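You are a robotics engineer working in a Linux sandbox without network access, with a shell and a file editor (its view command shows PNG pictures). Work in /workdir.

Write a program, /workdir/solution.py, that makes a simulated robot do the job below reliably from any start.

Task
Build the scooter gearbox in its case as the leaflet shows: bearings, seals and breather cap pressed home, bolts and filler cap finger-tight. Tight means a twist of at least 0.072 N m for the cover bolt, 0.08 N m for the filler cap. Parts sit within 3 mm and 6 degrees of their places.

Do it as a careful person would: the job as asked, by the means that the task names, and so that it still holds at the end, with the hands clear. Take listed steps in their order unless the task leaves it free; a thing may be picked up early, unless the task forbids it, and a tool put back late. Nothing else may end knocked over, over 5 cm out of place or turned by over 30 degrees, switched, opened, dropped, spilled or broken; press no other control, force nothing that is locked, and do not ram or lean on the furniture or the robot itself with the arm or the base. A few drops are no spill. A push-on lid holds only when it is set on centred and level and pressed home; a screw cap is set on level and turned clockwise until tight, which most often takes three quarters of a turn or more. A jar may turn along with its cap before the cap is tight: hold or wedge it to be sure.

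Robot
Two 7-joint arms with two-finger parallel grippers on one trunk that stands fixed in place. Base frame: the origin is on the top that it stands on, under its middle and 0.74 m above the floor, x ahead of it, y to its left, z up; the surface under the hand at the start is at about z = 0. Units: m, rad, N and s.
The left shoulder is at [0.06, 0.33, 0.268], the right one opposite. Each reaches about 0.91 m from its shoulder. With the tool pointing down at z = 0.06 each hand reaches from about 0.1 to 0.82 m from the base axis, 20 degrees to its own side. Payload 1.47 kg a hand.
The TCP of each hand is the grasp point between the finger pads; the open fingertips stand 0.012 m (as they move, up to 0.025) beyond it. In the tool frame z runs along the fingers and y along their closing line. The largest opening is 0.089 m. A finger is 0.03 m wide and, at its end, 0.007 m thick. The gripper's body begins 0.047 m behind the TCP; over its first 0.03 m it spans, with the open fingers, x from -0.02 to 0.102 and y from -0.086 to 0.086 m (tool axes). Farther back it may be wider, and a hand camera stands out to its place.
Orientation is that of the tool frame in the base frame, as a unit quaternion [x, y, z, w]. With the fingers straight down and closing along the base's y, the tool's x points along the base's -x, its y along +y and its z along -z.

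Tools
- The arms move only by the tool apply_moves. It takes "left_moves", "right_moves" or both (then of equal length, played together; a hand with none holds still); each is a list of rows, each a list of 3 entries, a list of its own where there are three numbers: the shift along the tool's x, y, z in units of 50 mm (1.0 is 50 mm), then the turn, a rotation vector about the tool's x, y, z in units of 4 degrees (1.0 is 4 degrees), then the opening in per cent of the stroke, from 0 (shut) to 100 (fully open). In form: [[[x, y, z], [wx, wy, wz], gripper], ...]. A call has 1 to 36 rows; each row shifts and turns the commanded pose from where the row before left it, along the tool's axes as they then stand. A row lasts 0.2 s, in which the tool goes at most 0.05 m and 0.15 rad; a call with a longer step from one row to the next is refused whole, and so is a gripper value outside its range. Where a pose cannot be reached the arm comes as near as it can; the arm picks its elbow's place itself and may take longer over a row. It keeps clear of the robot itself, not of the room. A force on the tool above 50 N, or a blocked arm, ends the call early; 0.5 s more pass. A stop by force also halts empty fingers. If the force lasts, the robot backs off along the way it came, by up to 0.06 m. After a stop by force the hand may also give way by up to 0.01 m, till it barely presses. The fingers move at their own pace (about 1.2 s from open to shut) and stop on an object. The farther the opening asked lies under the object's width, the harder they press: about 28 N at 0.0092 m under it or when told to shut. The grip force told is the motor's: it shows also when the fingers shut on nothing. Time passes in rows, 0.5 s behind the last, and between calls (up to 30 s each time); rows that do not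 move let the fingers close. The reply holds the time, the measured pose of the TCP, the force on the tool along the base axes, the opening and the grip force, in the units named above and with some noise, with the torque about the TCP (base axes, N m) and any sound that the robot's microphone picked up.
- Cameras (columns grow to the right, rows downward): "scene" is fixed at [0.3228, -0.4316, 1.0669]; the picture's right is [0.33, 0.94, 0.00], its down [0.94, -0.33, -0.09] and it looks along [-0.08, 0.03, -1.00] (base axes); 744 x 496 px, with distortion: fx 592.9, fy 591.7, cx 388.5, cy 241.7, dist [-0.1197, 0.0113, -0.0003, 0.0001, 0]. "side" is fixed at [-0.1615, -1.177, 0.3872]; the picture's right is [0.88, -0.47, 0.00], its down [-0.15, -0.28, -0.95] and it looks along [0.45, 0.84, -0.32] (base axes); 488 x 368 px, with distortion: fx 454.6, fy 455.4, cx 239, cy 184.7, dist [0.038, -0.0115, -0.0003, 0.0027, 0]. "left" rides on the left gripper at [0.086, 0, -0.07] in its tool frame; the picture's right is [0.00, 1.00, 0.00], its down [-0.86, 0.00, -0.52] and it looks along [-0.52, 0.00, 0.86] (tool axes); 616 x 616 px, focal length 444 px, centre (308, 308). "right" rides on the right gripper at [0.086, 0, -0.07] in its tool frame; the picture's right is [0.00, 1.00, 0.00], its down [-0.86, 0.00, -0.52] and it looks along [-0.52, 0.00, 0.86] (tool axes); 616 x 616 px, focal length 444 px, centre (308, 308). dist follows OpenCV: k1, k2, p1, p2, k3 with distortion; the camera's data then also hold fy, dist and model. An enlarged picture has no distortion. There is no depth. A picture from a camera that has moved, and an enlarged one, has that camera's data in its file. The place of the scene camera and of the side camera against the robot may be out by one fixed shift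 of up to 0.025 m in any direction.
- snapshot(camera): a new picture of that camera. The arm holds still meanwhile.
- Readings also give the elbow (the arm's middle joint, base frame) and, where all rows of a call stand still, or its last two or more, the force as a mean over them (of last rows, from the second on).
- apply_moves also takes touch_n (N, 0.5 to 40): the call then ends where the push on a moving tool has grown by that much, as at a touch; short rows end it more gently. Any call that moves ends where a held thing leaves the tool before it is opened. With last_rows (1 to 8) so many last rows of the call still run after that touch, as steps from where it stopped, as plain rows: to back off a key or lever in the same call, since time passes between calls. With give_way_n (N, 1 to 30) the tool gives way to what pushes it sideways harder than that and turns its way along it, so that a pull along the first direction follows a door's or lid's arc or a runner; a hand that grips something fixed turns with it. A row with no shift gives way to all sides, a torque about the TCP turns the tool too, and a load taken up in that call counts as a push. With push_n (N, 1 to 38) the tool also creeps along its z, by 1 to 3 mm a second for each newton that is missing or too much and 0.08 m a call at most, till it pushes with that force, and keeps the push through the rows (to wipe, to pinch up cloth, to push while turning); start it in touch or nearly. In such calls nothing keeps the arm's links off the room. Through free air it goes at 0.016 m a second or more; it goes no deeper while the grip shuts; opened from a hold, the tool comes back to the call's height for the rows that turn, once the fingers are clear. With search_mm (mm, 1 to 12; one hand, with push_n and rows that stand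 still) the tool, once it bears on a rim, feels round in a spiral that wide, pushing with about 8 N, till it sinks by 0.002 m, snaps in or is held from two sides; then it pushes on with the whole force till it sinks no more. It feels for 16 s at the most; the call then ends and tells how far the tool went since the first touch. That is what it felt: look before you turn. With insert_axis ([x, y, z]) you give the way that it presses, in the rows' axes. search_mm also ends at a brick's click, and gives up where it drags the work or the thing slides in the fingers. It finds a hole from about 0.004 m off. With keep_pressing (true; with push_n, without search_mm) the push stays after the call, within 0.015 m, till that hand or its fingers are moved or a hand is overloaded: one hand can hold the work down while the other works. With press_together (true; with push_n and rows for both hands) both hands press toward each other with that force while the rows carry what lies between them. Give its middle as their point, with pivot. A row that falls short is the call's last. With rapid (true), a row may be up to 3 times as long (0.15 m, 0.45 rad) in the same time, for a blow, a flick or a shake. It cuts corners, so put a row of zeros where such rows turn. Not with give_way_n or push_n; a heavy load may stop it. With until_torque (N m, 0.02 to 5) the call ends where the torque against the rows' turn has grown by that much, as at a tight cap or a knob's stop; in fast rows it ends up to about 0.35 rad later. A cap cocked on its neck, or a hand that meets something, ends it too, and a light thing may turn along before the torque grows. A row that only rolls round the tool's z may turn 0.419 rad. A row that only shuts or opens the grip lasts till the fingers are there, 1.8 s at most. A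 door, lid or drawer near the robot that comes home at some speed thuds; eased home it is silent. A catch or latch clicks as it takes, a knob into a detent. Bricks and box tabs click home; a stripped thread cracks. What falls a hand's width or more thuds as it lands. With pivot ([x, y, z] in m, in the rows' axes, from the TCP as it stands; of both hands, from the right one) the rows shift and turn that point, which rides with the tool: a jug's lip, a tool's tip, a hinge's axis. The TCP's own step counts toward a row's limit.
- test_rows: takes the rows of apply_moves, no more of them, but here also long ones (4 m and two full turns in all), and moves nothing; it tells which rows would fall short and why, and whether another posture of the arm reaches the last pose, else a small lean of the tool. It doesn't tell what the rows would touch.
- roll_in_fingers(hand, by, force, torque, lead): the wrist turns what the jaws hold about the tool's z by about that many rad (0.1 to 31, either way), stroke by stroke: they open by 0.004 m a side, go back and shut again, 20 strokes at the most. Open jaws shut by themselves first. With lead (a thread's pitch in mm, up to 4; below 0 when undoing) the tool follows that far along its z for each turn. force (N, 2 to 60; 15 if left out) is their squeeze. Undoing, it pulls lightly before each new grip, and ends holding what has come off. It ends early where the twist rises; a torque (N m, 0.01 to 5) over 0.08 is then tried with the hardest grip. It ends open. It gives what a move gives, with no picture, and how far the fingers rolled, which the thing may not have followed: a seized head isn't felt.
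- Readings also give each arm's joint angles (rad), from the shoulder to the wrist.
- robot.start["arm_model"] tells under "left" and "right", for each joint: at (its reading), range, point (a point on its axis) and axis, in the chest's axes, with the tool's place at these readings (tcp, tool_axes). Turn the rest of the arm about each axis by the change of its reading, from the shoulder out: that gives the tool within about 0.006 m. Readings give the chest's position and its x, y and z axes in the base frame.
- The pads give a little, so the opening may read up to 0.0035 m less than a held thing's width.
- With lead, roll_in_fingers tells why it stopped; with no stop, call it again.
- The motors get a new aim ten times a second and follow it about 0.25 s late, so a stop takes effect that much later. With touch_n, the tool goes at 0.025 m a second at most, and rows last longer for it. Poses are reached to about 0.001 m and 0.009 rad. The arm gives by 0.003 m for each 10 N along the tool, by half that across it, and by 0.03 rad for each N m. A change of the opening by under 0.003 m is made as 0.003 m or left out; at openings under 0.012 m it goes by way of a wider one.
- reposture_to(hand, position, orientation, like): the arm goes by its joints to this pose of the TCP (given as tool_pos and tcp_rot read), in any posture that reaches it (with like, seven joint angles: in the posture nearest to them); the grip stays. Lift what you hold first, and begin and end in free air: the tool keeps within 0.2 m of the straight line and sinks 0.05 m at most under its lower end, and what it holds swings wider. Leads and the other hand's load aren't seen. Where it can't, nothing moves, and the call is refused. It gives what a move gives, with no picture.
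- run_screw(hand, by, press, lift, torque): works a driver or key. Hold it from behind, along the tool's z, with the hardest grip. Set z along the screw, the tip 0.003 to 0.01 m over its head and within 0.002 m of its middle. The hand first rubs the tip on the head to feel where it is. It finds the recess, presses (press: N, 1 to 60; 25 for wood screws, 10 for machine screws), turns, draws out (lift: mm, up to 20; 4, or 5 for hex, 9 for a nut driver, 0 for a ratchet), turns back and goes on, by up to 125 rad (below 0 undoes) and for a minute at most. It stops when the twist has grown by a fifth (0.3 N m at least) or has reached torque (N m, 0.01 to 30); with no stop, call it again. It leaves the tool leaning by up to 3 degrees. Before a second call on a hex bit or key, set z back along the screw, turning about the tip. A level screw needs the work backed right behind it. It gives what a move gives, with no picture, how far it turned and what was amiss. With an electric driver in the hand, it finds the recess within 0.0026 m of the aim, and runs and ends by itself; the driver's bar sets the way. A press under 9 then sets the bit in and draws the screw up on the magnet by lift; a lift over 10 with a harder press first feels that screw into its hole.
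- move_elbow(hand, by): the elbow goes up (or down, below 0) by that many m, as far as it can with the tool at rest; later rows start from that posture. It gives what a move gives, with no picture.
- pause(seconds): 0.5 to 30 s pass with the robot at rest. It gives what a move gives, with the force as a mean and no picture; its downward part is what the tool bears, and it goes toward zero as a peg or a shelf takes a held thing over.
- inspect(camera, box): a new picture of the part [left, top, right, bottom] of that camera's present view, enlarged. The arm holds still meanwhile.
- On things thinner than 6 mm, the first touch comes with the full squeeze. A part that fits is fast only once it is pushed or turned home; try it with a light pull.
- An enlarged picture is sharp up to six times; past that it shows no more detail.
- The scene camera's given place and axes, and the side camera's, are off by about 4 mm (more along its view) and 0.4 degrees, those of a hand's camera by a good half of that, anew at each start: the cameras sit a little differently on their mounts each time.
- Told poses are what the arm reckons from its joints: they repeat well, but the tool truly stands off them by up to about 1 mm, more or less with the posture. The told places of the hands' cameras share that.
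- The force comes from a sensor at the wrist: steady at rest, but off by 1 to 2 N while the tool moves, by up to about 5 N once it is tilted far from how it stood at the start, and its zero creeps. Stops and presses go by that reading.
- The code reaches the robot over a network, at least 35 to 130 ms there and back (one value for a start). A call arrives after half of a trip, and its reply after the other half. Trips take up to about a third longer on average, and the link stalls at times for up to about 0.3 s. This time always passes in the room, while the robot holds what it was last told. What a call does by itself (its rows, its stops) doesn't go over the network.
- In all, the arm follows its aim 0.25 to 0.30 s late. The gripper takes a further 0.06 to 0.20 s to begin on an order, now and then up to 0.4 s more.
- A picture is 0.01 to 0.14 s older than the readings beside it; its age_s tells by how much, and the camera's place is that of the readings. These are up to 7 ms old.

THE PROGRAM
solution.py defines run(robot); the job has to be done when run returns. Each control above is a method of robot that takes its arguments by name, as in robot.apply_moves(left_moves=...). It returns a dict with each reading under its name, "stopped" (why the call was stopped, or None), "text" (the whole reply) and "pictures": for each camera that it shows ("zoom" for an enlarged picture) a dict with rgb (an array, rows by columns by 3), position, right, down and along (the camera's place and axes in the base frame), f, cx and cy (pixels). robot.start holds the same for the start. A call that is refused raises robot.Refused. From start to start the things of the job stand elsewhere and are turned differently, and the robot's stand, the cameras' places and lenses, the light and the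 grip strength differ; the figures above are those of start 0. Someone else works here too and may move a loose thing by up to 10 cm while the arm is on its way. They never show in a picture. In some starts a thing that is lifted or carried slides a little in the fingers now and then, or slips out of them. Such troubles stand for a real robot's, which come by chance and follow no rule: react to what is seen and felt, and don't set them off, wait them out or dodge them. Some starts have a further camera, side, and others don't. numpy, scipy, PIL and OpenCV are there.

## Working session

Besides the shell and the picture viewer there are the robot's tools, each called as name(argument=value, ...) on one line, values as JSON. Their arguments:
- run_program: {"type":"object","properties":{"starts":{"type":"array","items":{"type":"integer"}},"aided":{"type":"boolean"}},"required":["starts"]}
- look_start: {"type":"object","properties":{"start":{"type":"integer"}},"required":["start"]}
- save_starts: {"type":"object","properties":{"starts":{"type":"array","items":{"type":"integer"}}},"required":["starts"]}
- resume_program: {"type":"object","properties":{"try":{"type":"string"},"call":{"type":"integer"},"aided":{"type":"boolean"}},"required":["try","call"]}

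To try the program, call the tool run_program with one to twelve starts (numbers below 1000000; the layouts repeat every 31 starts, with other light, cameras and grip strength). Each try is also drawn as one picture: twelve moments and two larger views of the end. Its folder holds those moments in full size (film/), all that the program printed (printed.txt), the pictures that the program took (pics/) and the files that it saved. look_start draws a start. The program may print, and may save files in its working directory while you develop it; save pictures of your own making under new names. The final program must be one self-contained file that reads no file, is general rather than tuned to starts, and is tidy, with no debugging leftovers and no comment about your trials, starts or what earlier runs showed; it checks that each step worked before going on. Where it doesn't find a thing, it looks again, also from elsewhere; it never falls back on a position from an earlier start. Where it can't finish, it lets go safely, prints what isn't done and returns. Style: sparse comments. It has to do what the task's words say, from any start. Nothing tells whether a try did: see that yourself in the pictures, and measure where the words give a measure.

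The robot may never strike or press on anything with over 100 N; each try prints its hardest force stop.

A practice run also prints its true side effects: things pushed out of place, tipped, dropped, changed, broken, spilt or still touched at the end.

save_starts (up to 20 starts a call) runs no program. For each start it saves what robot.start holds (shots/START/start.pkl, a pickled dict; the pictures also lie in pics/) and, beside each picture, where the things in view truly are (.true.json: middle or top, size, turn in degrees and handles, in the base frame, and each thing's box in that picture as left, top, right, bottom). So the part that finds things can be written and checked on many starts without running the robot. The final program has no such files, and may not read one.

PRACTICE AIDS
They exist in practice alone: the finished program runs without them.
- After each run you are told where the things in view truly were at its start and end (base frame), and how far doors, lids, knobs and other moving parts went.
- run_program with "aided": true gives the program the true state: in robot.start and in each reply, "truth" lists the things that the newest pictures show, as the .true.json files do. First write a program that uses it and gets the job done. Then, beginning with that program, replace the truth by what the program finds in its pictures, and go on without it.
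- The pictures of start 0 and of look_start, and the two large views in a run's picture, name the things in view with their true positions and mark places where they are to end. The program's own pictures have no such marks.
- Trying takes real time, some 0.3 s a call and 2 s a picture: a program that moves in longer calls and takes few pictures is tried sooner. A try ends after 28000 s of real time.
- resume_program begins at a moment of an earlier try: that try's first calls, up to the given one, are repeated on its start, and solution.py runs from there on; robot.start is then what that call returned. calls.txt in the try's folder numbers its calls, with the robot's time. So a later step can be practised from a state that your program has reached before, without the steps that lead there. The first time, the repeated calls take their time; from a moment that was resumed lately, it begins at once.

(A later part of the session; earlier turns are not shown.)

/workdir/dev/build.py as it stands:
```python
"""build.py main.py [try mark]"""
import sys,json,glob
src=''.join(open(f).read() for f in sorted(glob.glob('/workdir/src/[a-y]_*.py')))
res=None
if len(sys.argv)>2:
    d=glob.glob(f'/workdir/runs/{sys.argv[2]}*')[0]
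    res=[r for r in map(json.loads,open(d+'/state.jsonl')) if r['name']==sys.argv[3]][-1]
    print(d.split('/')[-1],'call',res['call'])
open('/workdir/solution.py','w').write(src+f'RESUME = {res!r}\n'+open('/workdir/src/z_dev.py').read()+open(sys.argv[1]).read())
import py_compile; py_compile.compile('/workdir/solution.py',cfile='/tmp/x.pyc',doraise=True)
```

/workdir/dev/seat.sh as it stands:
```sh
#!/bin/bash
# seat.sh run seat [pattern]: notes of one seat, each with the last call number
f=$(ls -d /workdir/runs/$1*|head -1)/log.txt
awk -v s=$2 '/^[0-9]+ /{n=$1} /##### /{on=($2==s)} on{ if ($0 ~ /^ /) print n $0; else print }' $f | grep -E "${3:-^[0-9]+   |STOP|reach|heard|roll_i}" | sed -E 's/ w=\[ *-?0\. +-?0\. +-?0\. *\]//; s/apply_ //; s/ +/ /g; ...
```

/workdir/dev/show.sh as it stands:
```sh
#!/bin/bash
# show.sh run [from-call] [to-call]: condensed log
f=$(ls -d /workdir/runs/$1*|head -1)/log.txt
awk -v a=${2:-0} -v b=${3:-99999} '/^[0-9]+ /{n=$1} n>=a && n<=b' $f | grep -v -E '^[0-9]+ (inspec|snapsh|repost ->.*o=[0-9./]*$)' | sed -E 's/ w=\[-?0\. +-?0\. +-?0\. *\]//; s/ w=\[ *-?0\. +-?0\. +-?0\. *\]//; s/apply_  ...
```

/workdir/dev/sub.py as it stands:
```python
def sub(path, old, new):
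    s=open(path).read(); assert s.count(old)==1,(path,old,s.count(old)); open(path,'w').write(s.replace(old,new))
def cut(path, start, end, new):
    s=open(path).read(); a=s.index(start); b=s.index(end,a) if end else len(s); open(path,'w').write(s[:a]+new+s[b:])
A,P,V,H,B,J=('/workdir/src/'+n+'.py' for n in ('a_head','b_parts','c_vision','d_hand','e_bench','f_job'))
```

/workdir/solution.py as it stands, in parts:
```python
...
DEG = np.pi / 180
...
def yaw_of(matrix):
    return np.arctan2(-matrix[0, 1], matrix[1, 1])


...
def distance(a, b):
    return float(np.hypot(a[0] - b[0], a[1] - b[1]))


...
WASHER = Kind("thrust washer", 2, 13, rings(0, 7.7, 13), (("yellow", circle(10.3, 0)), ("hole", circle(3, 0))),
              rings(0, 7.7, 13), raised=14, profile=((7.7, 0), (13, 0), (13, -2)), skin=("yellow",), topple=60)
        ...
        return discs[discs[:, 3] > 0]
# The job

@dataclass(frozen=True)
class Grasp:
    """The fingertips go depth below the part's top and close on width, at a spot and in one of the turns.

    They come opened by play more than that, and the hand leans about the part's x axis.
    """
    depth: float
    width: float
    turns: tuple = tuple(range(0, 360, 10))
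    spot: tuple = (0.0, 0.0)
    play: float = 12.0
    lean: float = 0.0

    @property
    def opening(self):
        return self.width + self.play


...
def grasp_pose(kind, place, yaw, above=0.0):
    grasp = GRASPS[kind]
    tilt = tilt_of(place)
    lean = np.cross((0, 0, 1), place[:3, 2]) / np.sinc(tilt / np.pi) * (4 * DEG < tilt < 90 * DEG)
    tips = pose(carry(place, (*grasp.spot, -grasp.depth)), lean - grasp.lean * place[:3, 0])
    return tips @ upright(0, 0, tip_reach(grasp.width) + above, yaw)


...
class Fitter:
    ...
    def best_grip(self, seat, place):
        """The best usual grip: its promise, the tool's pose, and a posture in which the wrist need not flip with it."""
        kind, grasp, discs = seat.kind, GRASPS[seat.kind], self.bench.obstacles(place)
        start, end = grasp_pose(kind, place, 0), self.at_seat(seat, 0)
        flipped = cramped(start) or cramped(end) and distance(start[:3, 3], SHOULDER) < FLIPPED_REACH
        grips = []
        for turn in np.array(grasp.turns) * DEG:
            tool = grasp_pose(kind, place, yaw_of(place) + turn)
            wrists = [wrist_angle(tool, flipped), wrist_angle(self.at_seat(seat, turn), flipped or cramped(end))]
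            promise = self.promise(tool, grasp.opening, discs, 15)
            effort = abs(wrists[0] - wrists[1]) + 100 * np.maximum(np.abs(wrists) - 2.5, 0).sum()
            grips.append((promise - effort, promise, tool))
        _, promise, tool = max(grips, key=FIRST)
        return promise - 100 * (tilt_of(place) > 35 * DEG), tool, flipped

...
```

```bash
cd /workdir && W=200 bash dev/show.sh 054_start769 0 9999
```

```text
 ##### 7 thrust washer 11
 found [ 368.52 -604.3 15. ] 0.00
 usual 15 0.00
313 r2 d=[ 0.1 0.1 -75. ] g=38.0 -> t=402 p=[ 240.4 -476.2 208. ] yaw=90.2 tilt=[ 0.1 -0.2] F=[-0.2 0.2 0.2] T=[ 0. -0.04 -0.01] o=37.9/0
317 r5 d=[ 0. 0. 124.2] g=38.0 -> t=411 p=[ 368.2 -604.7 85.3] yaw=80.2 tilt=[ 0.2 -0. ] F=[0. 0.3 0.3] T=[-0.02 0. 0.01] o=37.9/0
 look thrust washer [-2.41 1.49 0.07] 0.07 0.16 1.00
319 r3 d=[-1.1 2.6 32.9] g=38.0 touch_n=5 -> t=413 p=[ 365.8 -602.1 52.4] yaw=80.2 tilt=[0.1 0.1] F=[-0.3 0. 0. ] T=[ 0.02 -0.03 0.01] o=37.9/0
320 r7 d=[ 0. 0. 16.5] g=38.0 touch_n=5 -> t=415 p=[ 366. -602.7 35.4] yaw=80.2 tilt=[0.1 0.1] F=[-0.3 -0.2 0.2] T=[ 0.04 -0.05 0.01] o=37.9/0
321 r2 d=[0. 0. 0.] g=0.0 -> t=416 p=[ 366. -602.7 35.5] yaw=80.2 tilt=[0.1 0.1] F=[-0.4 -0.1 0.3] T=[ 0.02 -0.05 0. ] o=25.6/28
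 grip 25.60 [-0.11 0.09 -0.87] [-0.4 -0.1 0.3]
 ref [ 0.11 -0.1 19.43] [-0.11 0.02 19.43] [-0.38 0.01 19.71] [ 0.18 -0.16] 0.90
323 r6 d=[ 0. 0. -25.] g=0.0 -> t=418 p=[ 366. -603.5 61.2] yaw=80.0 tilt=[0.1 0.1] F=[-0.3 0.4 -0.2] T=[-0.03 -0.05 0.01] o=25.6/28
 carry [ 40. 40. 73. 81. 92. 130. 130. 130. 130.] 1.74
324 r7 d=[-101.4 73. -70.7] w=[ 0.1 -0. -5.9] g=37.6 -> t=420 p=[ 307.7 -492.6 131.7] yaw=86.2 tilt=[0. 0.3] F=[-0.3 0. 0. ] T=[ 0.02 -0.05 0. ] o=37.7/0
325 r3 d=[0 0 0] w=[0 0 0] g=37.6 -> t=422 p=[ 307.7 -492.6 131.7] yaw=86.2 tilt=[0. 0.3] F=[-0.3 0.3 0.1] T=[-0.02 -0.04 0. ] o=37.7/0
 DROPPED [ 317.65 -506.86 113.04]
326 r1 d=[0. 0. 0.] g=37.7 -> t=422 p=[ 307.7 -492.6 131.7] yaw=86.2 tilt=[0. 0.3] F=[-0.3 0.2 -0.1] T=[-0.01 -0.04 0. ] o=37.7/0
 TROUBLE the part slipped out of the fingers
327 r7 d=[ -0.2 0. -30. ] g=37.7 -> t=424 p=[ 307.5 -492.7 162.3] yaw=86.1 tilt=[0.1 0.2] F=[-0.4 0.5 0.4] T=[-0.04 -0.06 0.01] o=37.7/0
328 r2 d=[ -0.3 0. -48.3] g=37.7 -> t=425 p=[ 307.3 -493. 210.4] yaw=86.2 tilt=[0.2 0.3] F=[-0.2 0.4 0.1] T=[-0.05 -0.03 0. ] o=37.7/0
332 r2 d=[0. 0. 0.] g=37.7 -> t=437 p=[ 263.2 -540. 260.4] yaw=-133.3 tilt=[10.3 10.8] F=[-0.3 0.1 0.3] T=[-0.01 -0.02 -0.02] o=37.7/0
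333 r2 d=[0. 0. 0.] g=88.8 -> t=438 p=[ 263.2 -540. 260.3] yaw=-133.3 tilt=[10.3 10.8] F=[-0.4 0.1 0. ] T=[-0.01 -0.05 -0.02] o=88.8/0
 sighting [ 341.13 -544.89 5. ] 1.12/11 1.12/10 1.12/9
337 r2 d=[0. 0. 0.] g=88.8 -> t=445 p=[ 281.9 -552.3 260.2] yaw=66.8 tilt=[ -5.8 -13.5] F=[-0.3 -0.1 0.2] T=[ 0.06 -0.05 0. ] o=88.8/0
 second [ 341.34 -545.26 1.2 ] 1.08 10.80
340 r2 d=[0. 0. 0.] g=88.8 -> t=448 p=[ 371.5 -487.7 260.5] yaw=62.7 tilt=[ -6.7 -13.2] F=[-0.5 0.2 0.1] T=[ 0. -0.08 0.01] o=88.8/0
 sighting [ 340.25 -545.26 5. ] 1.14/0 1.14/0 1.14/0
344 r2 d=[0. 0. 0.] g=88.8 -> t=454 p=[ 389.9 -501.6 260.6] yaw=-137.3 tilt=[11. 10.3] F=[-0.7 0.2 -0.1] T=[-0.01 -0.11 -0.03] o=88.8/0
 second [ 340.29 -545.6 -0.89] 1.06 1.64
 found [ 340.29 -545.6 1. ] 0.00
 usual -9.58 0.00
 odd -300 []
349 r5 d=[ 0. 0. 138.2] g=38.0 -> t=467 p=[ 340.1 -545.5 71.6] yaw=80.0 tilt=[-0.2 0. ] F=[-0.1 0.2 0.3] T=[-0.01 -0.02 0. ] o=37.9/0
 look thrust washer [0.02 0.17 0. ] -14.00 0.00 1.00
351 r3 d=[-0.2 0. 33. ] g=38.0 touch_n=5 -> t=469 p=[ 340.7 -545.3 39.1] yaw=80.0 tilt=[-0.2 0. ] F=[-0.5 0.1 0.2] T=[ 0.01 -0.07 0. ] o=37.9/0
352 r7 d=[ 0. 0. 16.5] g=38.0 touch_n=5 -> t=470 p=[ 341.2 -545.6 38.2] yaw=80.0 tilt=[0. 0.] F=[-0.3 0.1 0.6] T=[-0.02 -0.08 -0.03] o=37.9/0 STOP row 3: touch
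 TROUBLE the fingers met something beside the thrust washer
353 r6 d=[ 0. 0. -30.] g=38.0 -> t=472 p=[ 340.8 -545.6 68.1] yaw=80.0 tilt=[-0.2 0. ] F=[-0.3 0.3 -0.1] T=[-0.01 -0.04 -0.01] o=37.9/0
354 r4 d=[ 0. 0. -141.8] g=38.0 -> t=473 p=[ 340.5 -545.1 209.7] yaw=80.0 tilt=[0. 0.] F=[-0.5 -0.2 -0.2] T=[ 0.04 -0.07 -0.01] o=37.9/0
358 r2 d=[0. 0. 0.] g=38.0 -> t=484 p=[ 262.9 -540.2 260.6] yaw=-133.5 tilt=[10.3 10.6] F=[-0.2 0.3 0. ] T=[-0.02 -0.01 -0.01] o=37.9/0
359 r2 d=[0. 0. 0.] g=88.8 -> t=485 p=[ 262.9 -540.2 260.5] yaw=-133.5 tilt=[10.2 10.5] F=[0.1 0.3 0. ] T=[-0.02 0.03 0. ] o=88.8/0
 sighting [ 341.13 -544.89 5. ] 1.12/10 1.12/10 1.12/9
363 r2 d=[0. 0. 0.] g=88.8 -> t=492 p=[ 282. -551.9 260.1] yaw=66.6 tilt=[ -5.9 -13.8] F=[-0.3 0.4 0. ] T=[-0.04 -0.04 0.01] o=88.8/0
 second [ 340.88 -545.31 2.87] 0.93 2.17
366 r2 d=[0. 0. 0.] g=88.8 -> t=495 p=[ 370.9 -487.7 260.3] yaw=62.6 tilt=[ -6.7 -13.3] F=[-0.3 0.2 0. ] T=[-0.01 -0.04 0.01] o=88.8/0
 sighting [ 340.34 -545.31 5. ] 1.14/0 1.14/0 1.14/0
370 r2 d=[0. 0. 0.] g=88.8 -> t=501 p=[ 389.2 -501.6 259.8] yaw=-137.8 tilt=[10.9 10.2] F=[-0.3 0. -0.1] T=[ 0.02 -0.03 -0.01] o=88.8/0
 second [ 340.35 -545.52 0.54] 0.88 0.42
 found [ 340.35 -545.52 1. ] 0.00
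 usual -9.69 0.00
 odd -300 []
375 r5 d=[ 0. 0. 138.2] g=38.0 -> t=515 p=[ 339.6 -545.5 72. ] yaw=-99.8 tilt=[0.2 0.1] F=[0.1 0.2 0.3] T=[-0.01 0.01 0. ] o=37.7/0
 look thrust washer [0.06 0.68 0. ] -14.00 0.00 0.97
377 r3 d=[ 0.7 -0.1 33. ] g=38.0 touch_n=5 -> t=517 p=[ 340.1 -545. 38.9] yaw=-99.8 tilt=[0.2 0.1] F=[-0.3 0.2 0.1] T=[-0.02 -0.04 0. ] o=37.7/0
378 r7 d=[ 0. 0. 16.5] g=38.0 touch_n=5 -> t=518 p=[ 340.6 -545.7 38. ] yaw=-99.8 tilt=[0.2 0.1] F=[-0.5 1.1 3.5] T=[ 0.01 -0.11 0.01] o=37.9/0 STOP row 2: touch
 TROUBLE the fingers met something beside the thrust washer
379 r7 d=[ 0. 0. -30.] g=38.0 -> t=520 p=[ 340.3 -544.7 68.3] yaw=-99.8 tilt=[0.2 0.1] F=[0. 0.4 0.1] T=[-0.03 0. -0.02] o=37.7/0
380 r4 d=[ 0. 0. -142.] g=38.0 -> t=522 p=[ 340.4 -545. 210.4] yaw=-99.8 tilt=[ 0.3 -0. ] F=[-0.3 0.2 0. ] T=[ 0. -0.03 -0.01] o=37.7/0
384 r2 d=[0. 0. 0.] g=38.0 -> t=536 p=[ 292.2 -589.5 260.4] yaw=-137.6 tilt=[11.2 10.1] F=[-0.3 0.2 0.2] T=[-0.02 -0.03 -0.02] o=37.7/0
385 r2 d=[0. 0. 0.] g=88.8 -> t=538 p=[ 292.2 -589.5 260.4] yaw=-137.6 tilt=[11.2 10.1] F=[-0.3 0.2 0. ] T=[-0.01 -0.04 -0.02] o=88.3/0
 sighting [ 341.21 -544.66 5. ] 1.14/0 1.14/0 1.14/0
389 r2 d=[0. 0. 0.] g=88.8 -> t=544 p=[ 310.6 -603.1 260. ] yaw=62.7 tilt=[ -6.8 -13.2] F=[-0.2 0.3 0.2] T=[-0.01 -0.02 0.01] o=88.3/0
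 second [ 341.35 -544.87 -0.02] 0.79 0.97
392 r2 d=[0. 0. 0.] g=88.8 -> t=547 p=[ 371.5 -487.7 260.2] yaw=62.6 tilt=[ -6.8 -13.1] F=[-0.2 0.2 0.1] T=[-0.01 -0.03 0.01] o=88.3/0
 sighting [ 340.26 -544.87 5. ] 1.14/0 1.14/0 1.14/0
396 r2 d=[0. 0. 0.] g=88.8 -> t=554 p=[ 389.5 -501. 260.2] yaw=-137.7 tilt=[11. 9.9] F=[-0.3 0.1 0.1] T=[ 0. -0.03 -0.01] o=88.3/0
 second [ 340.35 -545.19 0.66] 0.75 0.80
 found [ 340.35 -545.19 1. ] 0.00
 usual -17.80 0.00
 odd -300 []
398 reposture_to REFUSED it found no way there; nothing moved
404 r5 d=[ 0. 0. 138.2] g=38.0 -> t=567 p=[ 340.3 -544.9 71.9] yaw=79.9 tilt=[-0.2 -0.1] F=[-0.2 0.1 0. ] T=[ 0. -0.04 0. ] o=38.4/0
 look thrust washer [0.06 0.01 0. ] -14.00 0.00 1.00
406 r3 d=[-0. -0.1 33. ] g=38.0 touch_n=5 -> t=569 p=[ 340.4 -545.3 38.5] yaw=79.9 tilt=[-0.2 -0.1] F=[-0.2 0.2 0.5] T=[ 0. -0.03 0. ] o=38.4/0
407 r7 d=[ 0. 0. 16.5] g=38.0 touch_n=5 -> t=570 p=[ 340.9 -545.6 38.3] yaw=79.9 tilt=[-0.2 -0.1] F=[-0.6 0.1 1.3] T=[ 0. -0.01 0. ] o=38.4/0 STOP row 3: touch
 TROUBLE the fingers met something beside the thrust washer
408 r7 d=[ 0. 0. -30.] g=38.0 -> t=572 p=[ 340.6 -544.9 68. ] yaw=79.9 tilt=[-0.2 -0.1] F=[-0.3 0.4 0.2] T=[-0.04 -0.03 0.01] o=38.4/0
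409 r4 d=[ 0. 0. -141.7] g=38.0 -> t=573 p=[ 340. -545.4 210.5] yaw=79.9 tilt=[-0.2 -0.1] F=[-0.3 0. -0.1] T=[ 0.02 -0.03 0. ] o=38.4/0
413 r2 d=[0. 0. 0.] g=38.0 -> t=586 p=[ 292.2 -588.8 260.3] yaw=-137.5 tilt=[10.8 10.2] F=[0. 0.2 0. ] T=[-0.01 0.01 0. ] o=38.4/0
414 r2 d=[0. 0. 0.] g=88.8 -> t=587 p=[ 292.3 -588.8 260.3] yaw=-137.7 tilt=[10.8 10.1] F=[-0.3 0.3 0.1] T=[-0.02 -0.02 -0.01] o=88.8/0
 sighting [ 340.35 -545.19 5. ] 1.14/1 1.14/1 1.14/0
418 r2 d=[0. 0. 0.] g=88.8 -> t=594 p=[ 310.3 -603.1 260. ] yaw=62.4 tilt=[ -7. -13.2] F=[-0.3 0.3 0.3] T=[ 0. -0.05 0.02] o=88.8/0
 second [ 340.36 -544.95 0.82] 0.66 0.42
421 r2 d=[0. 0. 0.] g=88.8 -> t=598 p=[ 391.5 -585.2 260.1] yaw=142.5 tilt=[11.9 -9. ] F=[-0.5 0.1 0. ] T=[ 0.01 -0.06 0.02] o=88.8/0
 second [ 340.4 -545.1 0.42] 0.66 0.60
424 r2 d=[0. 0. 0.] g=88.8 -> t=602 p=[ 370.6 -487.5 260.1] yaw=62.7 tilt=[ -6.8 -13.1] F=[-0.4 0. 0.4] T=[ 0.05 -0.08 0.02] o=88.8/0
 sighting [ 339.82 -544.95 5. ] 1.14/0 1.14/0 1.14/0
428 r2 d=[0. 0. 0.] g=88.8 -> t=608 p=[ 388.5 -500.8 260.3] yaw=-137.7 tilt=[11. 9.7] F=[-0.6 0.2 0.1] T=[-0.02 -0.07 -0.02] o=88.8/0
 second [ 339.96 -545.06 1.79] 0.62 0.63
431 r2 d=[0. 0. 0.] g=88.8 -> t=612 p=[ 392.3 -584.7 260.6] yaw=142.4 tilt=[11.7 -9. ] F=[-0.4 0.2 0. ] T=[-0.01 -0.04 0.01] o=88.8/0
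 second [ 339.94 -545.08 -0.58] 0.66 0.91
434 r2 d=[0. 0. 0.] g=88.8 -> t=616 p=[ 173.5 -575.7 260.2] yaw=-151.7 tilt=[13.2 7.1] F=[-0.2 0. 0.2] T=[0.01 0. 0. ] o=88.8/0
437 r2 d=[0. 0. 0.] g=88.8 -> t=621 p=[ 284.2 -688.3 259.8] yaw=-149.4 tilt=[12.6 7.4] F=[-0.6 0.3 0.2] T=[-0.02 -0.06 -0.02] o=88.8/0
 sighting [ 409.78 -656.04 5. ] 0.68/57 0.67/20 0.67/25
 sighting [ 409.78 -692.9 5. ] 0.64/36 0.61/54 0.60/39
442 r2 d=[0. 0. 0.] g=88.8 -> t=627 p=[ 299.6 -705.2 259.8] yaw=50.9 tilt=[ -9.2 -11.6] F=[0. 0.2 0.2] T=[ 0.01 -0.01 0. ] o=88.8/0
 second [ 409.22 -656.09 11.25] 0.42 32.82
 second [ 413. -697.07 -0.85] 0.00 45.47
446 r2 d=[0. 0. 0.] g=88.8 -> t=632 p=[ 382.7 -704.6 260.1] yaw=130.9 tilt=[ 9.6 -11.4] F=[-0.5 0.4 0. ] T=[-0.03 -0.05 0.02] o=88.8/0
 second [ 407.78 -656.57 18.92] 0.44 34.00
 second [ 412.49 -697.41 2.33] 0.00 42.98
450 r2 d=[0. 0. 0.] g=88.8 -> t=636 p=[ 443.3 -602. 260.1] yaw=56.6 tilt=[ -8.3 -12.4] F=[-0.3 0.1 0.2] T=[ 0.01 -0.05 0.01] o=88.8/0
 sighting [ 404.52 -656.03 5. ] 0.61/40 0.60/44 0.59/49
 sighting [ 408.33 -692.97 5. ] 0.62/46 0.61/54 0.61/43
455 r2 d=[0. 0. 0.] g=88.8 -> t=643 p=[ 459.9 -617.7 260.4] yaw=-143.3 tilt=[12. 8.9] F=[-0.3 0. 0.2] T=[ 0.03 -0.01 0. ] o=88.8/0
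 second [ 402.99 -656.94 16.14] 0.39 46.76
 second [ 403.85 -693.66 20.04] 0.41 58.70
459 r2 d=[0. 0. 0.] g=88.8 -> t=648 p=[ 455.1 -700.7 260.5] yaw=136.9 tilt=[ 10.6 -10.2] F=[-0.3 0.2 0.3] T=[ 0.01 -0.02 0.01] o=88.8/0
 second [ 402.42 -656.39 15.5 ] 0.54 53.29
 second [ 404.6 -694.03 15.17] 0.47 47.34
 found [ 339.94 -545.08 1. ] 0.00
 usual -17.60 0.00
 odd -300 []
465 r5 d=[ 0. 0. 138.2] g=38.0 -> t=662 p=[ 339.9 -545. 71.4] yaw=-100.0 tilt=[-0.1 -0.1] F=[-0.5 0.2 0.1] T=[ 0. -0.04 0.01] o=37.7/0
 look thrust washer [0.69 0.24 0. ] -14.00 0.00 0.99
467 r3 d=[ 0.4 0.6 33. ] g=38.0 touch_n=5 -> t=664 p=[ 340.6 -544.5 38.9] yaw=-100.0 tilt=[-0.1 -0.1] F=[-0.1 0.2 0.4] T=[-0.02 -0.01 0.01] o=37.7/0
468 r7 d=[ 0. 0. 16.5] g=38.0 touch_n=5 -> t=665 p=[ 341. -544.9 38.1] yaw=-100.0 tilt=[-0. -0.2] F=[-0.9 0. 1.2] T=[ 0.02 -0.06 0.01] o=37.7/0 STOP row 3: touch
 TROUBLE the fingers met something beside the thrust washer
469 r6 d=[ 0. 0. -30.] g=38.0 -> t=667 p=[ 340.4 -544.7 67.6] yaw=-100.0 tilt=[-0. -0.2] F=[-0.3 0. 0. ] T=[ 0.02 -0.04 0. ] o=37.7/0
470 r4 d=[ 0. 0. -141.9] g=38.0 -> t=668 p=[ 340.5 -544.7 210.2] yaw=-100.0 tilt=[-0. -0.2] F=[-0.3 0.2 0.1] T=[-0.01 -0.04 0. ] o=37.7/0
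474 r2 d=[0. 0. 0.] g=38.0 -> t=683 p=[ 292.3 -588.6 260.5] yaw=-137.5 tilt=[10.8 9.9] F=[-0.2 0.2 0.1] T=[-0.01 -0.01 -0.01] o=37.7/0
475 r2 d=[0. 0. 0.] g=88.8 -> t=685 p=[ 292.3 -588.6 260.5] yaw=-137.5 tilt=[10.8 9.9] F=[-0.3 0.1 0. ] T=[ 0. -0.02 -0.01] o=88.3/0
 sighting [ 340.79 -545.08 5. ] 1.14/0 1.14/0 1.14/0
479 r2 d=[0. 0. 0.] g=88.8 -> t=692 p=[ 310.1 -602.5 259.7] yaw=62.4 tilt=[ -7. -13.] F=[-0.2 -0.1 0.1] T=[ 0.03 -0.04 0.01] o=88.3/0
 second [ 340.88 -544.72 -0.22] 0.56 0.96
482 r2 d=[0. 0. 0.] g=88.8 -> t=695 p=[ 391.5 -584.4 260.5] yaw=142.4 tilt=[11.9 -9.1] F=[-0.5 0.2 0. ] T=[-0.01 -0.06 0.01] o=88.3/0
 second [ 341.06 -544.83 2.22] 0.55 0.87
485 r2 d=[0. 0. 0.] g=88.8 -> t=699 p=[ 370.5 -486.7 259.7] yaw=62.6 tilt=[ -6.7 -13.1] F=[-0.4 -0.1 0.1] T=[ 0.04 -0.05 0.01] o=88.3/0
 sighting [ 339.79 -545.81 5. ] 1.14/0 1.14/0 1.14/0
489 r2 d=[0. 0. 0.] g=88.8 -> t=705 p=[ 388.8 -500.4 259.9] yaw=-137.5 tilt=[11. 10.] F=[-0.4 0. 0.2] T=[ 0. -0.03 0. ] o=88.3/0
 second [ 340.22 -545.74 -1.38] 0.53 2.47
492 r2 d=[0. 0. 0.] g=88.8 -> t=709 p=[ 392.6 -583.8 259.8] yaw=142.7 tilt=[11.8 -8.8] F=[-0.1 0.1 0. ] T=[0.01 0.01 0.02] o=88.3/0
 second [ 340.09 -545.53 1.33] 0.55 0.27
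495 r2 d=[0. 0. 0.] g=88.8 -> t=713 p=[ 173.1 -575.7 260.6] yaw=-151.7 tilt=[13. 7.4] F=[-0.3 0.1 0.2] T=[ 0.01 -0.02 0. ] o=88.3/0
498 r2 d=[0. 0. 0.] g=88.8 -> t=717 p=[ 284.4 -688.3 260.1] yaw=-149.4 tilt=[12.7 7.5] F=[-0.5 0. -0.1] T=[ 0.02 -0.06 -0.01] o=88.3/0
 sighting [ 410.22 -656.8 5. ] 0.66/60 0.65/20 0.63/21
 sighting [ 412.79 -694.51 5. ] 0.67/29 0.64/31 0.61/55
503 r2 d=[0. 0. 0.] g=88.8 -> t=724 p=[ 298.4 -705.7 260.2] yaw=50.7 tilt=[ -9.4 -11.4] F=[-0.6 0.3 -0.1] T=[-0.02 -0.07 0.02] o=88.3/0
 second [ 408.83 -655.37 15.96] 0.48 62.54
 second [ 415.76 -695.58 -9.11] 0.00 56.98
507 r2 d=[0. 0. 0.] g=88.8 -> t=728 p=[ 382.6 -704.3 260.2] yaw=130.5 tilt=[ 9.6 -11.2] F=[-0.2 0.5 -0.2] T=[-0.05 -0.01 0.01] o=88.3/0
 second [ 407.7 -655.24 13.17] 0.40 18.22
 second [ 415.01 -695.37 -6. ] 0.00 57.90
511 r2 d=[0. 0. 0.] g=88.8 -> t=732 p=[ 444.2 -601.5 260. ] yaw=57.0 tilt=[ -7.9 -12.3] F=[-0.5 0.2 0.3] T=[ 0. -0.08 0.02] o=88.3/0
 sighting [ 405.03 -656.45 5. ] 0.62/36 0.60/48 0.59/44
 sighting [ 408.29 -692.31 5. ] 0.62/44 0.62/42 0.61/55
516 r2 d=[0. 0. 0.] g=88.8 -> t=739 p=[ 460.7 -616.1 260.1] yaw=-143.2 tilt=[11.9 9. ] F=[-0.4 0.1 0. ] T=[ 0. -0.05 -0.01] o=88.3/0
 second [ 407.71 -655.47 -1.02] 0.00 39.46
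 second [ 404.44 -695.38 14.74] 0.50 57.71
520 r2 d=[0. 0. 0.] g=88.8 -> t=744 p=[ 456. -699.7 260.3] yaw=137.2 tilt=[ 11.1 -10.1] F=[-0.4 0.2 -0.1] T=[-0.01 -0.05 0.02] o=88.3/0
 second [ 403.06 -657.25 18.76] 0.51 53.61
 second [ 408.65 -693.64 -0.69] 0.15 17.22
524 r2 d=[0. 0. 0.] g=88.8 -> t=748 p=[ 306.9 -490.9 260.4] yaw=-120.5 tilt=[ 7.5 12.8] F=[-0.1 0. 0.1] T=[0.02 0.01 0.01] o=88.3/0
527 r2 d=[0. 0. 0.] g=88.8 -> t=751 p=[ 377.3 -594.4 259.9] yaw=-130.9 tilt=[ 9.7 11.2] F=[-0.5 0.4 0. ] T=[-0.05 -0.04 -0.01] o=88.3/0
530 r2 d=[0. 0. 0.] g=88.8 -> t=754 p=[ 168.2 -674.3 260.5] yaw=-162.5 tilt=[14. 4.6] F=[-0.1 0.1 0. ] T=[0. 0. 0.] o=88.3/0
533 r2 d=[0. 0. 0.] g=88.8 -> t=757 p=[ 212.6 -499.4 259.7] yaw=-131.8 tilt=[ 9.7 11.2] F=[-0.3 -0.1 0.2] T=[ 0.03 -0.02 0.01] o=88.3/0
536 r2 d=[0. 0. 0.] g=88.8 -> t=761 p=[ 368.9 -694.9 260.1] yaw=-142.2 tilt=[11.7 9. ] F=[-0.4 0.3 -0.1] T=[-0.04 -0.04 -0.01] o=88.3/0
 sighting [ 402.79 -656.8 5. ] 0.62/48 0.62/55 0.59/42
 sighting [ 408.79 -697.08 5. ] 0.63/57 0.62/55 0.62/43
541 r2 d=[0. 0. 0.] g=88.8 -> t=768 p=[ 385.4 -710.1 260.4] yaw=57.9 tilt=[ -8.1 -12.4] F=[0.1 0.3 0.3] T=[-0.01 0.03 0.01] o=88.3/0
 second [ 403.3 -656.72 21.33] 0.39 52.94
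 second [ 404.77 -693.15 15.49] 0.36 4.75
545 r2 d=[0. 0. 0.] g=88.8 -> t=772 p=[ 467.7 -698.7 259.9] yaw=137.9 tilt=[ 11.1 -10. ] F=[-0.3 0.2 0. ] T=[-0.01 -0.03 0.02] o=88.3/0
 second [ 402.53 -656.4 15.14] 0.55 51.70
 second [ 404.85 -694.43 24.92] 0.44 49.47
549 r2 d=[0. 0. 0.] g=88.8 -> t=777 p=[ 391.3 -493.5 260.3] yaw=-116.6 tilt=[ 6.8 13.2] F=[ 0. 0.3 -0.1] T=[-0.02 0.01 0.01] o=88.3/0
 found [ 340.09 -545.53 1. ] 0.00
 usual -25.27 0.00
 odd -300 []
554 r5 d=[ 0. 0. 138.2] g=38.0 -> t=790 p=[ 339.3 -545.2 71.9] yaw=80.0 tilt=[-0.2 -0.1] F=[-0.3 0.5 0.3] T=[-0.06 -0.03 0. ] o=37.9/0
 look thrust washer [0.03 0.5 0. ] -14.00 0.00 1.00
556 r3 d=[-0.5 0.1 33. ] g=38.0 touch_n=5 -> t=792 p=[ 339.5 -544.4 38.6] yaw=80.0 tilt=[-0.2 -0.1] F=[-0.2 0.1 0.4] T=[-0.01 -0.02 0.01] o=37.9/0
557 r7 d=[ 0. 0. 16.5] g=38.0 touch_n=5 -> t=793 p=[ 341.1 -545. 38.1] yaw=80.0 tilt=[-0.1 -0.1] F=[-0.6 0. 1.5] T=[-0.01 -0.03 0. ] o=37.9/0 STOP row 3: touch
 TROUBLE the fingers met something beside the thrust washer
558 r6 d=[ 0. 0. -30.] g=38.0 -> t=795 p=[ 340.1 -545.1 68. ] yaw=80.2 tilt=[-0.1 -0.2] F=[-0.3 0. 0.9] T=[ 0.02 -0.04 0.01] o=37.9/0
559 r4 d=[ 0. 0. -141.9] g=38.0 -> t=796 p=[ 340.2 -545. 209.7] yaw=80.2 tilt=[-0. -0.2] F=[ 0.2 0.5 -0.2] T=[-0.07 0.04 0. ] o=37.9/0
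563 r2 d=[0. 0. 0.] g=38.0 -> t=808 p=[ 291.9 -589.3 260.1] yaw=-137.7 tilt=[11.2 10.1] F=[-0.6 0.4 0.2] T=[-0.04 -0.06 -0.01] o=37.9/0
564 r2 d=[0. 0. 0.] g=88.8 -> t=810 p=[ 291.9 -589.3 260. ] yaw=-137.7 tilt=[11.2 10.1] F=[-0.6 0.5 0.3] T=[-0.06 -0.05 -0.01] o=88.8/0
 sighting [ 340.95 -545.53 5. ] 1.14/0 1.14/0 1.14/0
568 r2 d=[0. 0. 0.] g=88.8 -> t=817 p=[ 310.4 -603.6 259.9] yaw=62.4 tilt=[ -6.9 -12.8] F=[0.1 0.1 0. ] T=[-0.01 0.03 0.01] o=88.8/0
 second [ 340.59 -545.1 1.1 ] 0.47 0.35
571 r2 d=[0. 0. 0.] g=88.8 -> t=821 p=[ 391.2 -585. 260.1] yaw=142.2 tilt=[11.8 -8.8] F=[-0.5 0.4 0. ] T=[-0.04 -0.05 0.01] o=88.8/0
 second [ 340.67 -545.21 1.26] 0.47 0.40
574 r2 d=[0. 0. 0.] g=88.8 -> t=825 p=[ 370.9 -487.3 260.4] yaw=62.7 tilt=[ -6.9 -13.3] F=[-0.2 0.1 0. ] T=[ 0.01 -0.03 0.01] o=88.8/0
 sighting [ 340.59 -545.1 5. ] 1.14/0 1.14/0 1.14/0
578 r2 d=[0. 0. 0.] g=88.8 -> t=831 p=[ 388.5 -500.8 260.4] yaw=-137.4 tilt=[11. 9.9] F=[-0.3 0.3 0. ] T=[-0.04 -0.03 -0.02] o=88.8/0
 second [ 340.64 -545.24 1.22] 0.44 0.17
581 r2 d=[0. 0. 0.] g=88.8 -> t=835 p=[ 392.2 -584.6 259.9] yaw=142.4 tilt=[11.9 -9.1] F=[-0.2 0. -0.1] T=[ 0.01 -0.01 0.01] o=88.8/0
 second [ 340.49 -545.23 1.19] 0.47 0.64
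584 r2 d=[0. 0. 0.] g=88.8 -> t=839 p=[ 172.9 -576.1 260.2] yaw=-152.0 tilt=[13.1 7. ] F=[0. 0.1 0. ] T=[-0.01 0.01 0.01] o=88.8/0
587 r2 d=[0. 0. 0.] g=88.8 -> t=842 p=[ 284.4 -688.7 260.2] yaw=-149.4 tilt=[12.9 7.5] F=[-0.2 0.1 0.1] T=[0. 0. 0.01] o=88.8/0
 sighting [ 412.09 -656.39 5. ] 0.69/46 0.67/58 0.67/21
 sighting [ 412.95 -694.1 5. ] 0.68/30 0.66/33 0.64/19
592 r2 d=[0. 0. 0.] g=88.8 -> t=849 p=[ 298.9 -706. 260.3] yaw=50.8 tilt=[ -9.3 -11.7] F=[-0.4 0.2 -0.2] T=[-0.02 -0.04 0.02] o=88.8/0
 second [ 409.63 -654.61 12.36] 0.47 61.77
 second [ 421.86 -700.85 -36.43] 0.00 30.53
596 r2 d=[0. 0. 0.] g=88.8 -> t=854 p=[ 382.2 -705.3 260.7] yaw=130.7 tilt=[ 9.8 -11.3] F=[-0.5 0.3 -0.2] T=[-0.03 -0.07 0.03] o=88.8/0
 second [ 410.21 -656.08 8.98] 0.25 31.34
 second [ 428.75 -704.19 -73.97] 0.00 32.56
600 r2 d=[0. 0. 0.] g=88.8 -> t=858 p=[ 445. -600.3 260.1] yaw=57.4 tilt=[ -7.9 -12.5] F=[-0.1 0.1 0.1] T=[0. 0. 0.] o=88.8/0
 sighting [ 403.11 -657.87 5. ] 0.61/42 0.60/44 0.59/49
 sighting [ 408.55 -691.55 5. ] 0.66/41 0.60/45 0.59/49
605 r2 d=[0. 0. 0.] g=88.8 -> t=865 p=[ 461.6 -615.2 260.2] yaw=-142.9 tilt=[11.6 8.8] F=[-0.2 -0.1 0. ] T=[0.03 0. 0. ] o=88.8/0
 second [ 406.22 -653.89 16.43] 0.23 13.78
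 second [ 408.83 -696.25 -1.41] 0.00 46.28
609 r2 d=[0. 0. 0.] g=88.8 -> t=870 p=[ 457.7 -698.8 260.1] yaw=137.0 tilt=[ 10.8 -10.2] F=[-0.3 0. 0.2] T=[ 0.01 -0.01 0.02] o=88.8/0
 second [ 402.97 -657.41 16.19] 0.53 53.43
 second [ 409.65 -694.45 -0.41] 0.00 48.49
613 r2 d=[0. 0. 0.] g=88.8 -> t=874 p=[ 306.7 -491.7 260.1] yaw=-120.8 tilt=[ 7.6 12.7] F=[-0.3 0.2 -0.1] T=[-0.02 -0.02 0. ] o=88.8/0
616 r2 d=[0. 0. 0.] g=88.8 -> t=878 p=[ 377.8 -594.6 259.9] yaw=-131.1 tilt=[ 9.7 11.3] F=[-0.5 0.1 -0.1] T=[ 0. -0.05 -0.01] o=88.8/0
619 r2 d=[0. 0. 0.] g=88.8 -> t=881 p=[ 168.1 -674.8 259.8] yaw=-162.4 tilt=[13.9 4.3] F=[ 0. 0.1 -0.1] T=[0. 0.02 0. ] o=88.8/0
622 r2 d=[0. 0. 0.] g=88.8 -> t=883 p=[ 212.2 -499.4 259.6] yaw=-131.9 tilt=[ 9.7 11.2] F=[-0.5 0. 0.1] T=[ 0. -0.05 -0.01] o=88.8/0
625 r2 d=[0. 0. 0.] g=88.8 -> t=887 p=[ 369.1 -695.4 259.8] yaw=-142.1 tilt=[11.7 9.2] F=[-0.1 0. 0.2] T=[0.01 0.01 0.01] o=88.8/0
 sighting [ 402.95 -657.25 5. ] 0.65/54 0.63/45 0.62/56
 sighting [ 404.66 -695.82 5. ] 0.62/53 0.61/58 0.61/57
630 r2 d=[0. 0. 0.] g=88.8 -> t=894 p=[ 385.4 -710.7 259.8] yaw=58.0 tilt=[ -8.1 -12.5] F=[-0.3 0.3 0.2] T=[-0.01 -0.04 0.01] o=88.8/0
 second [ 403.49 -657.21 21.72] 0.38 52.62
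 second [ 405.33 -695.51 5.76] 0.23 61.04
634 r2 d=[0. 0. 0.] g=88.8 -> t=899 p=[ 468.4 -699.6 260.5] yaw=137.7 tilt=[ 10.8 -10.1] F=[-0.3 0.1 0.1] T=[-0.01 -0.03 0.02] o=88.8/0
 second [ 404.92 -657.55 19.29] 0.53 57.50
 second [ 404.55 -694.84 9.37] 0.29 62.83
638 r2 d=[0. 0. 0.] g=88.8 -> t=903 p=[ 390.9 -494.2 260.3] yaw=-116.4 tilt=[ 6.6 13.5] F=[-0.2 0.2 0.1] T=[-0.02 0. -0.01] o=88.8/0
641 r2 d=[0. 0. 0.] g=88.8 -> t=907 p=[ 57.5 -557.4 260.1] yaw=-174.3 tilt=[14.7 1.4] F=[-0.1 0.4 0.2] T=[-0.05 0.02 0. ] o=88.8/0
644 r2 d=[0. 0. 0.] g=88.8 -> t=910 p=[ 280.4 -785.5 259.9] yaw=-156.8 tilt=[13.7 5.8] F=[-0.3 0.1 0. ] T=[-0.01 -0.02 0. ] o=88.8/0
 sighting [ 415.52 -765.53 5. ] 0.74/50 0.65/30 0.64/54
648 r2 d=[0. 0. 0.] g=88.8 -> t=916 p=[ 292.9 -804.8 260.1] yaw=43.0 tilt=[-10.9 -10.1] F=[-0.2 0.3 0. ] T=[-0.04 -0.01 0.01] o=88.8/0
 second [ 413.58 -768.32 14.55] 0.30 34.73
651 r2 d=[0. 0. 0.] g=88.8 -> t=920 p=[ 375.5 -814.4 259.9] yaw=122.9 tilt=[ 8. -12.6] F=[-0.4 0.4 0.3] T=[-0.03 -0.04 0.01] o=88.8/0
 second [ 413.72 -768.34 12.3 ] 0.27 34.46
 found [ 402.97 -657.41 16.19] 53.43
 usual -118.95 53.43
 odd -300 []
 GAVE UP the thrust washer lies where the fingers cannot take it
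653 r7 d=[ 7.8 0. -29. ] g=88.8 -> t=923 p=[ 375.3 -814.4 290.3] yaw=122.9 tilt=[ 8.1 -12.7] F=[-0.1 0.2 -0.2] T=[-0.02 0.01 0. ] o=88.8/0
654 r1 d=[0. 0. 0.] g=88.8 -> t=924 p=[ 375.3 -814.4 289.9] yaw=122.9 tilt=[ 8. -12.6] F=[-0.2 0.1 -0.2] T=[ 0. -0.01 0.01] o=88.8/0
===== s8 at call 654
```

```bash
cd /workdir && cat > /tmp/e.py <<'EOF'
exec(open('/workdir/dev/sub.py').read())
sub(J,'''        grips = []
        for turn in np.array(grasp.turns) * DEG:
            tool = grasp_pose(kind, place, yaw_of(place) + turn)
''','''        off_its_rails = kind is WASHER and self.origin and distance(place[:3, 3], self.origin[0][:3, 3]) > 15
        grips = []
        for turn in np.array(ANY_TURN if off_its_rails else grasp.turns) * DEG:
            tool = grasp_pose(kind, place, yaw_of(place) + turn, max(grasp.depth - kind.height, 0))
''')
sub(J,'''    turns: tuple = tuple(range(0, 360, 10))
''','''    turns: tuple = ANY_TURN
''')
sub(J,'''# The job

''','''# The job

ANY_TURN = tuple(range(0, 360, 10))


''')
EOF
python /tmp/e.py && cat > dev/mkdrop.sh <<'EOF'
# mkdrop.sh run sN rows
python dev/build.py dev/drops3.py $1 s$2 && cat >> solution.py <<EOT
SEED = 1; LAST = $2 + 1; CHANCE = {None: 1}
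class R:
    def integers(self, a, b): return $3
    def random(self): return 0
np.random.default_rng = (lambda f: lambda s: R() if s == 1 else f(s))(np.random.default_rng)
EOT
EOF
bash dev/mkdrop.sh 053_start769 7 11
```

```text
053_start769 call 312
```

resume_program(try="053_start769", call=312, aided=true)

```text
start 769: the program ran to its end; ended at 876 s after 308 calls; force stops 0; side effects: none; picture: runs/055_start769/film.png
truly, at the start (base frame, m): input shaft middle [0.418, -0.358, 0.047], turned -103.0 degrees; countershaft middle [0.399, -0.441, 0.032], turned -103.0 degrees; output shaft middle [0.38, -0.524, 0.052], turned -103.0 degrees; final gear middle [0.26, -0.63, 0.011], turned -67.0 degrees; thrust washer middle [0.366, -0.603, 0.015], turned -95.0 degrees; hollow dowel middle [0.116, -0.607, 0.009], turned -106.0 degrees; hollow dowel middle [0.153, -0.75, 0.009], turned -120.0 degrees; case gasket middle [0.385, -0.145, 0.013], turned -90.0 degrees; gearbox cover middle [0.207, -0.137, 0.009], turned -101.0 degrees; small ball bearing middle [0.074, -0.546, 0.005], turned -74.0 degrees; medium ball bearing middle [0.115, -0.662, 0.006], turned -114.0 degrees; large ball bearing middle [0.043, -0.636, 0.006], turned -80.0 degrees; cover bolt middle [0.404, -0.657, 0.018], turned -87.0 degrees; cover bolt middle [0.406, -0.693, 0.018], turned -87.0 degrees; cover bolt middle [0.408, -0.729, 0.018], turned -87.0 degrees; cover bolt middle [0.409, -0.765, 0.018], turned -87.0 degrees
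truly, at the end (base frame, m): input shaft middle [0.24, -0.373, 0.059], turned -113.0 degrees; countershaft middle [0.24, -0.423, 0.045], turned -110.0 degrees; output shaft middle [0.24, -0.477, 0.066], turned -113.0 degrees; final gear middle [0.24, -0.477, 0.054], turned -50.0 degrees; thrust washer middle [0.326, -0.539, 0.005], turned -84.0 degrees; hollow dowel middle [0.116, -0.607, 0.009], turned -106.0 degrees; hollow dowel middle [0.153, -0.75, 0.009], turned -120.0 degrees; case gasket middle [0.385, -0.145, 0.013], turned -90.0 degrees; gearbox cover middle [0.207, -0.137, 0.009], turned -101.0 degrees; small ball bearing middle [0.24, -0.373, 0.021], turned -4.0 degrees; medium ball bearing middle [0.24, -0.423, 0.022], turned -64.0 degrees; large ball bearing middle [0.24, -0.477, 0.022], turned -31.0 degrees; cover bolt middle [0.404, -0.657, 0.018], turned -87.0 degrees; cover bolt middle [0.406, -0.693, 0.018], turned -87.0 degrees; cover bolt middle [0.408, -0.729, 0.018], turned -87.0 degrees; cover bolt middle [0.409, -0.765, 0.018], turned -87.0 degrees
7!
```

```bash
cd /workdir && W=160 bash dev/seat.sh 055_start769 7 | head -50
```

```text
318 look thrust washer [-2.17 1.65 0.1 ] 0.10 0.20 1.00
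321 grip 25.60 [0.15 -0.17 -0.2 ] [-0.3 0.1 0.5]
322 ref [-0.16 0.09 20.1 ] [-0.04 0.02 20.1 ] [-0.46 0.01 20.55] [0.45 -0.03] 0.86
323 carry [39. 39. 72. 80. 89. 129. 129. 129. 129.] 1.03
325 DROPPED [317.8 -506.7 110.95]
326 TROUBLE the part slipped out of the fingers
338 sighting [324.84 -529.16 5. ] 1.07/22 1.07/22 1.07/22
341 second [324.84 -529.21 5.13] 1.07 21.00
345 sighting [324.29 -529.75 5. ] 1.07/22 1.07/22 1.07/22
348 second [324.13 -529.9 2.71] 1.07 19.52
348 found [324.13 -529.9 5.28] 19.52
348 usual 1.64 19.52
356 look thrust washer [1.06 0.34 0.21] -9.57 20.54 0.93
358 r7 d=[-5.8 0. 15.5] g=38.0 touch_n=5 -> t=475 p=[332.9 -529.2 28.6] yaw=2.0 tilt=[-20. -0.] F=[0.1 0.6 1.3] T=[-0.01 -0.07 0.01] o=37.9/0 STOP row 7: touch
359 grip 0.00 [1.06 0.25 4.36] [1.3 0.3 3.4]
359 TROUBLE the fingers missed the thrust washer
370 sighting [326.56 -533.44 5. ] 1.06/21 1.06/20 1.06/20
373 second [326.33 -533.57 4.24] 0.90 20.93
377 sighting [325.79 -533.57 5. ] 1.07/21 1.07/21 1.07/21
380 second [326.02 -533.62 5.03] 0.90 19.47
380 found [326.02 -533.62 5.28] 19.47
380 usual -5.70 19.47
380 odd -300 []
388 look thrust washer [0.16 -0.36 0.09] -9.69 19.94 0.99
390 r7 d=[-5.6 0. 15.5] g=38.0 touch_n=5 -> t=530 p=[333.6 -534. 28.4] yaw=1.3 tilt=[-19.6 -0.4] F=[-0.2 0.4 1.1] T=[-0.03 -0.08 0.01] o=37.7/0 STOP row 7: touc
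391 grip 0.00 [1.16 0.57 4.21] [1.7 1.6 3.6]
391 TROUBLE the fingers missed the thrust washer
402 sighting [326.35 -538.75 5. ] 1.07/20 1.07/20 1.07/20
405 second [326.33 -538.56 4.43] 0.76 16.09
409 sighting [325.79 -538.56 5. ] 1.07/20 1.07/20 1.07/20
412 second [325.98 -538.79 4.12] 0.76 18.60
412 found [325.98 -538.79 5.09] 18.60
412 usual -11.00 18.60
412 odd -300 []
417 look thrust washer [0.65 -0.42 0.34] -9.62 20.25 0.99
418 r3 d=[0.8 -1.9 35. ] w=[-1.7 -1.4 -0.1] g=38.0 touch_n=5 -> t=583 p=[340.8 -539.3 45.2] yaw=92.2 tilt=[-19.6 -0.4] F=[-0.6 0.3 1.5] T=[0. -0.04 0. ] o=37.9/
418 TROUBLE the fingers met something beside the thrust washer
427 sighting [327.15 -538.77 5. ] 1.07/20 1.07/20 1.07/20
430 second [326.68 -538.54 3.75] 0.58 13.72
433 second [326.8 -538.68 6.71] 0.64 20.40
437 sighting [325.71 -538.68 5. ] 1.07/20 1.07/20 1.07/20
440 second [326.05 -538.68 4.53] 0.64 18.75
443 second [325.91 -538.68 5.62] 0.63 20.13
452 found [326.05 -538.68 5.13] 18.75
452 usual -10.87 18.75
452 odd -300 []
457 look thrust washer [0.5 0.05 0.14] -9.78 19.47 0.97
459 r7 d=[-5.4 0. 15.6] g=38.0 touch_n=5 -> t=655 p=[333.3 -538.9 29.4] yaw=9.9 tilt=[-19. -0.7] F=[-0.4 0.2 1.2] T=[0.01 -0.1 0. ] o=38.4/0 STOP row 7: touch
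459 TROUBLE the fingers met something beside the thrust washer
468 sighting [326.37 -538.65 5. ] 1.07/20 1.07/20 1.07/20
```

```bash
cd /workdir && python - <<'EOF'
import glob,collections,os
sl=collections.Counter(); n=collections.Counter(); seen=set()
for d in sorted(glob.glob('runs/0*')):
    if not os.path.exists(d+'/log.txt'): continue
    seat=None; forced=False; st=d.split('start')[1]
    for l in open(d+'/log.txt'):
        s=l.strip()
        if s.startswith('#####'):
            seat=' '.join(w for w in s.split()[2:] if w.isalpha() and w!='None'); 
            if (st,s.split()[1]) not in seen: n[seat]+=1; seen.add((st,s.split()[1]))
        if s.startswith('DROPPED'): forced=True
        if 'slipped' in s and s.startswith('TROUBLE'):
            if not forced and (st,seat) not in seen: sl[seat]+=1; seen.add((st,seat))
            forced=False
for k in n: print(k,n[k],sl[k])
EOF
bash dev/mkdrop.sh 053_start769 7 10
```

```text
input seal 47 0
breather cap 47 0
filler cap 47 1
small bearing 68 4
medium bearing 63 2
large bearing 63 2
output shaft 63 0
input shaft 63 1
countershaft 61 3
final gear 57 3
thrust washer 50 0
dowel 106 2
gasket 52 0
cover 51 1
bolt 189 1
output seal 47 1
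053_start769 call 312
```

resume_program(try="053_start769", call=312, aided=true)

```text
start 769: the program ran to its end; ended at 946 s after 345 calls; force stops 0; side effects: none; picture: runs/056_start769/film.png
truly, at the start (base frame, m): input shaft middle [0.418, -0.358, 0.047], turned -103.0 degrees; countershaft middle [0.399, -0.441, 0.032], turned -103.0 degrees; output shaft middle [0.38, -0.524, 0.052], turned -103.0 degrees; final gear middle [0.26, -0.63, 0.011], turned -67.0 degrees; thrust washer middle [0.366, -0.603, 0.015], turned -95.0 degrees; hollow dowel middle [0.116, -0.607, 0.009], turned -106.0 degrees; hollow dowel middle [0.153, -0.75, 0.009], turned -120.0 degrees; case gasket middle [0.385, -0.145, 0.013], turned -90.0 degrees; gearbox cover middle [0.207, -0.137, 0.009], turned -101.0 degrees; small ball bearing middle [0.074, -0.546, 0.005], turned -74.0 degrees; medium ball bearing middle [0.115, -0.662, 0.006], turned -114.0 degrees; large ball bearing middle [0.043, -0.636, 0.006], turned -80.0 degrees; cover bolt middle [0.404, -0.657, 0.018], turned -87.0 degrees; cover bolt middle [0.406, -0.693, 0.018], turned -87.0 degrees; cover bolt middle [0.408, -0.729, 0.018], turned -87.0 degrees; cover bolt middle [0.409, -0.765, 0.018], turned -87.0 degrees
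truly, at the end (base frame, m): input shaft middle [0.24, -0.373, 0.059], turned -113.0 degrees; countershaft middle [0.24, -0.423, 0.045], turned -110.0 degrees; output shaft middle [0.24, -0.477, 0.066], turned -113.0 degrees; final gear middle [0.24, -0.477, 0.054], turned -50.0 degrees; thrust washer middle [0.33, -0.581, 0.001], turned -38.0 degrees; hollow dowel middle [0.116, -0.607, 0.009], turned -106.0 degrees; hollow dowel middle [0.153, -0.75, 0.009], turned -120.0 degrees; case gasket middle [0.385, -0.145, 0.013], turned -90.0 degrees; gearbox cover middle [0.207, -0.137, 0.009], turned -101.0 degrees; small ball bearing middle [0.24, -0.373, 0.021], turned -4.0 degrees; medium ball bearing middle [0.24, -0.423, 0.022], turned -64.0 degrees; large ball bearing middle [0.24, -0.477, 0.022], turned -31.0 degrees; cover bolt middle [0.404, -0.657, 0.018], turned -87.0 degrees; cover bolt middle [0.406, -0.693, 0.018], turned -87.0 degrees; cover bolt middle [0.408, -0.729, 0.018], turned -87.0 degrees; cover bolt middle [0.409, -0.765, 0.018], turned -87.0 degrees
7!
```

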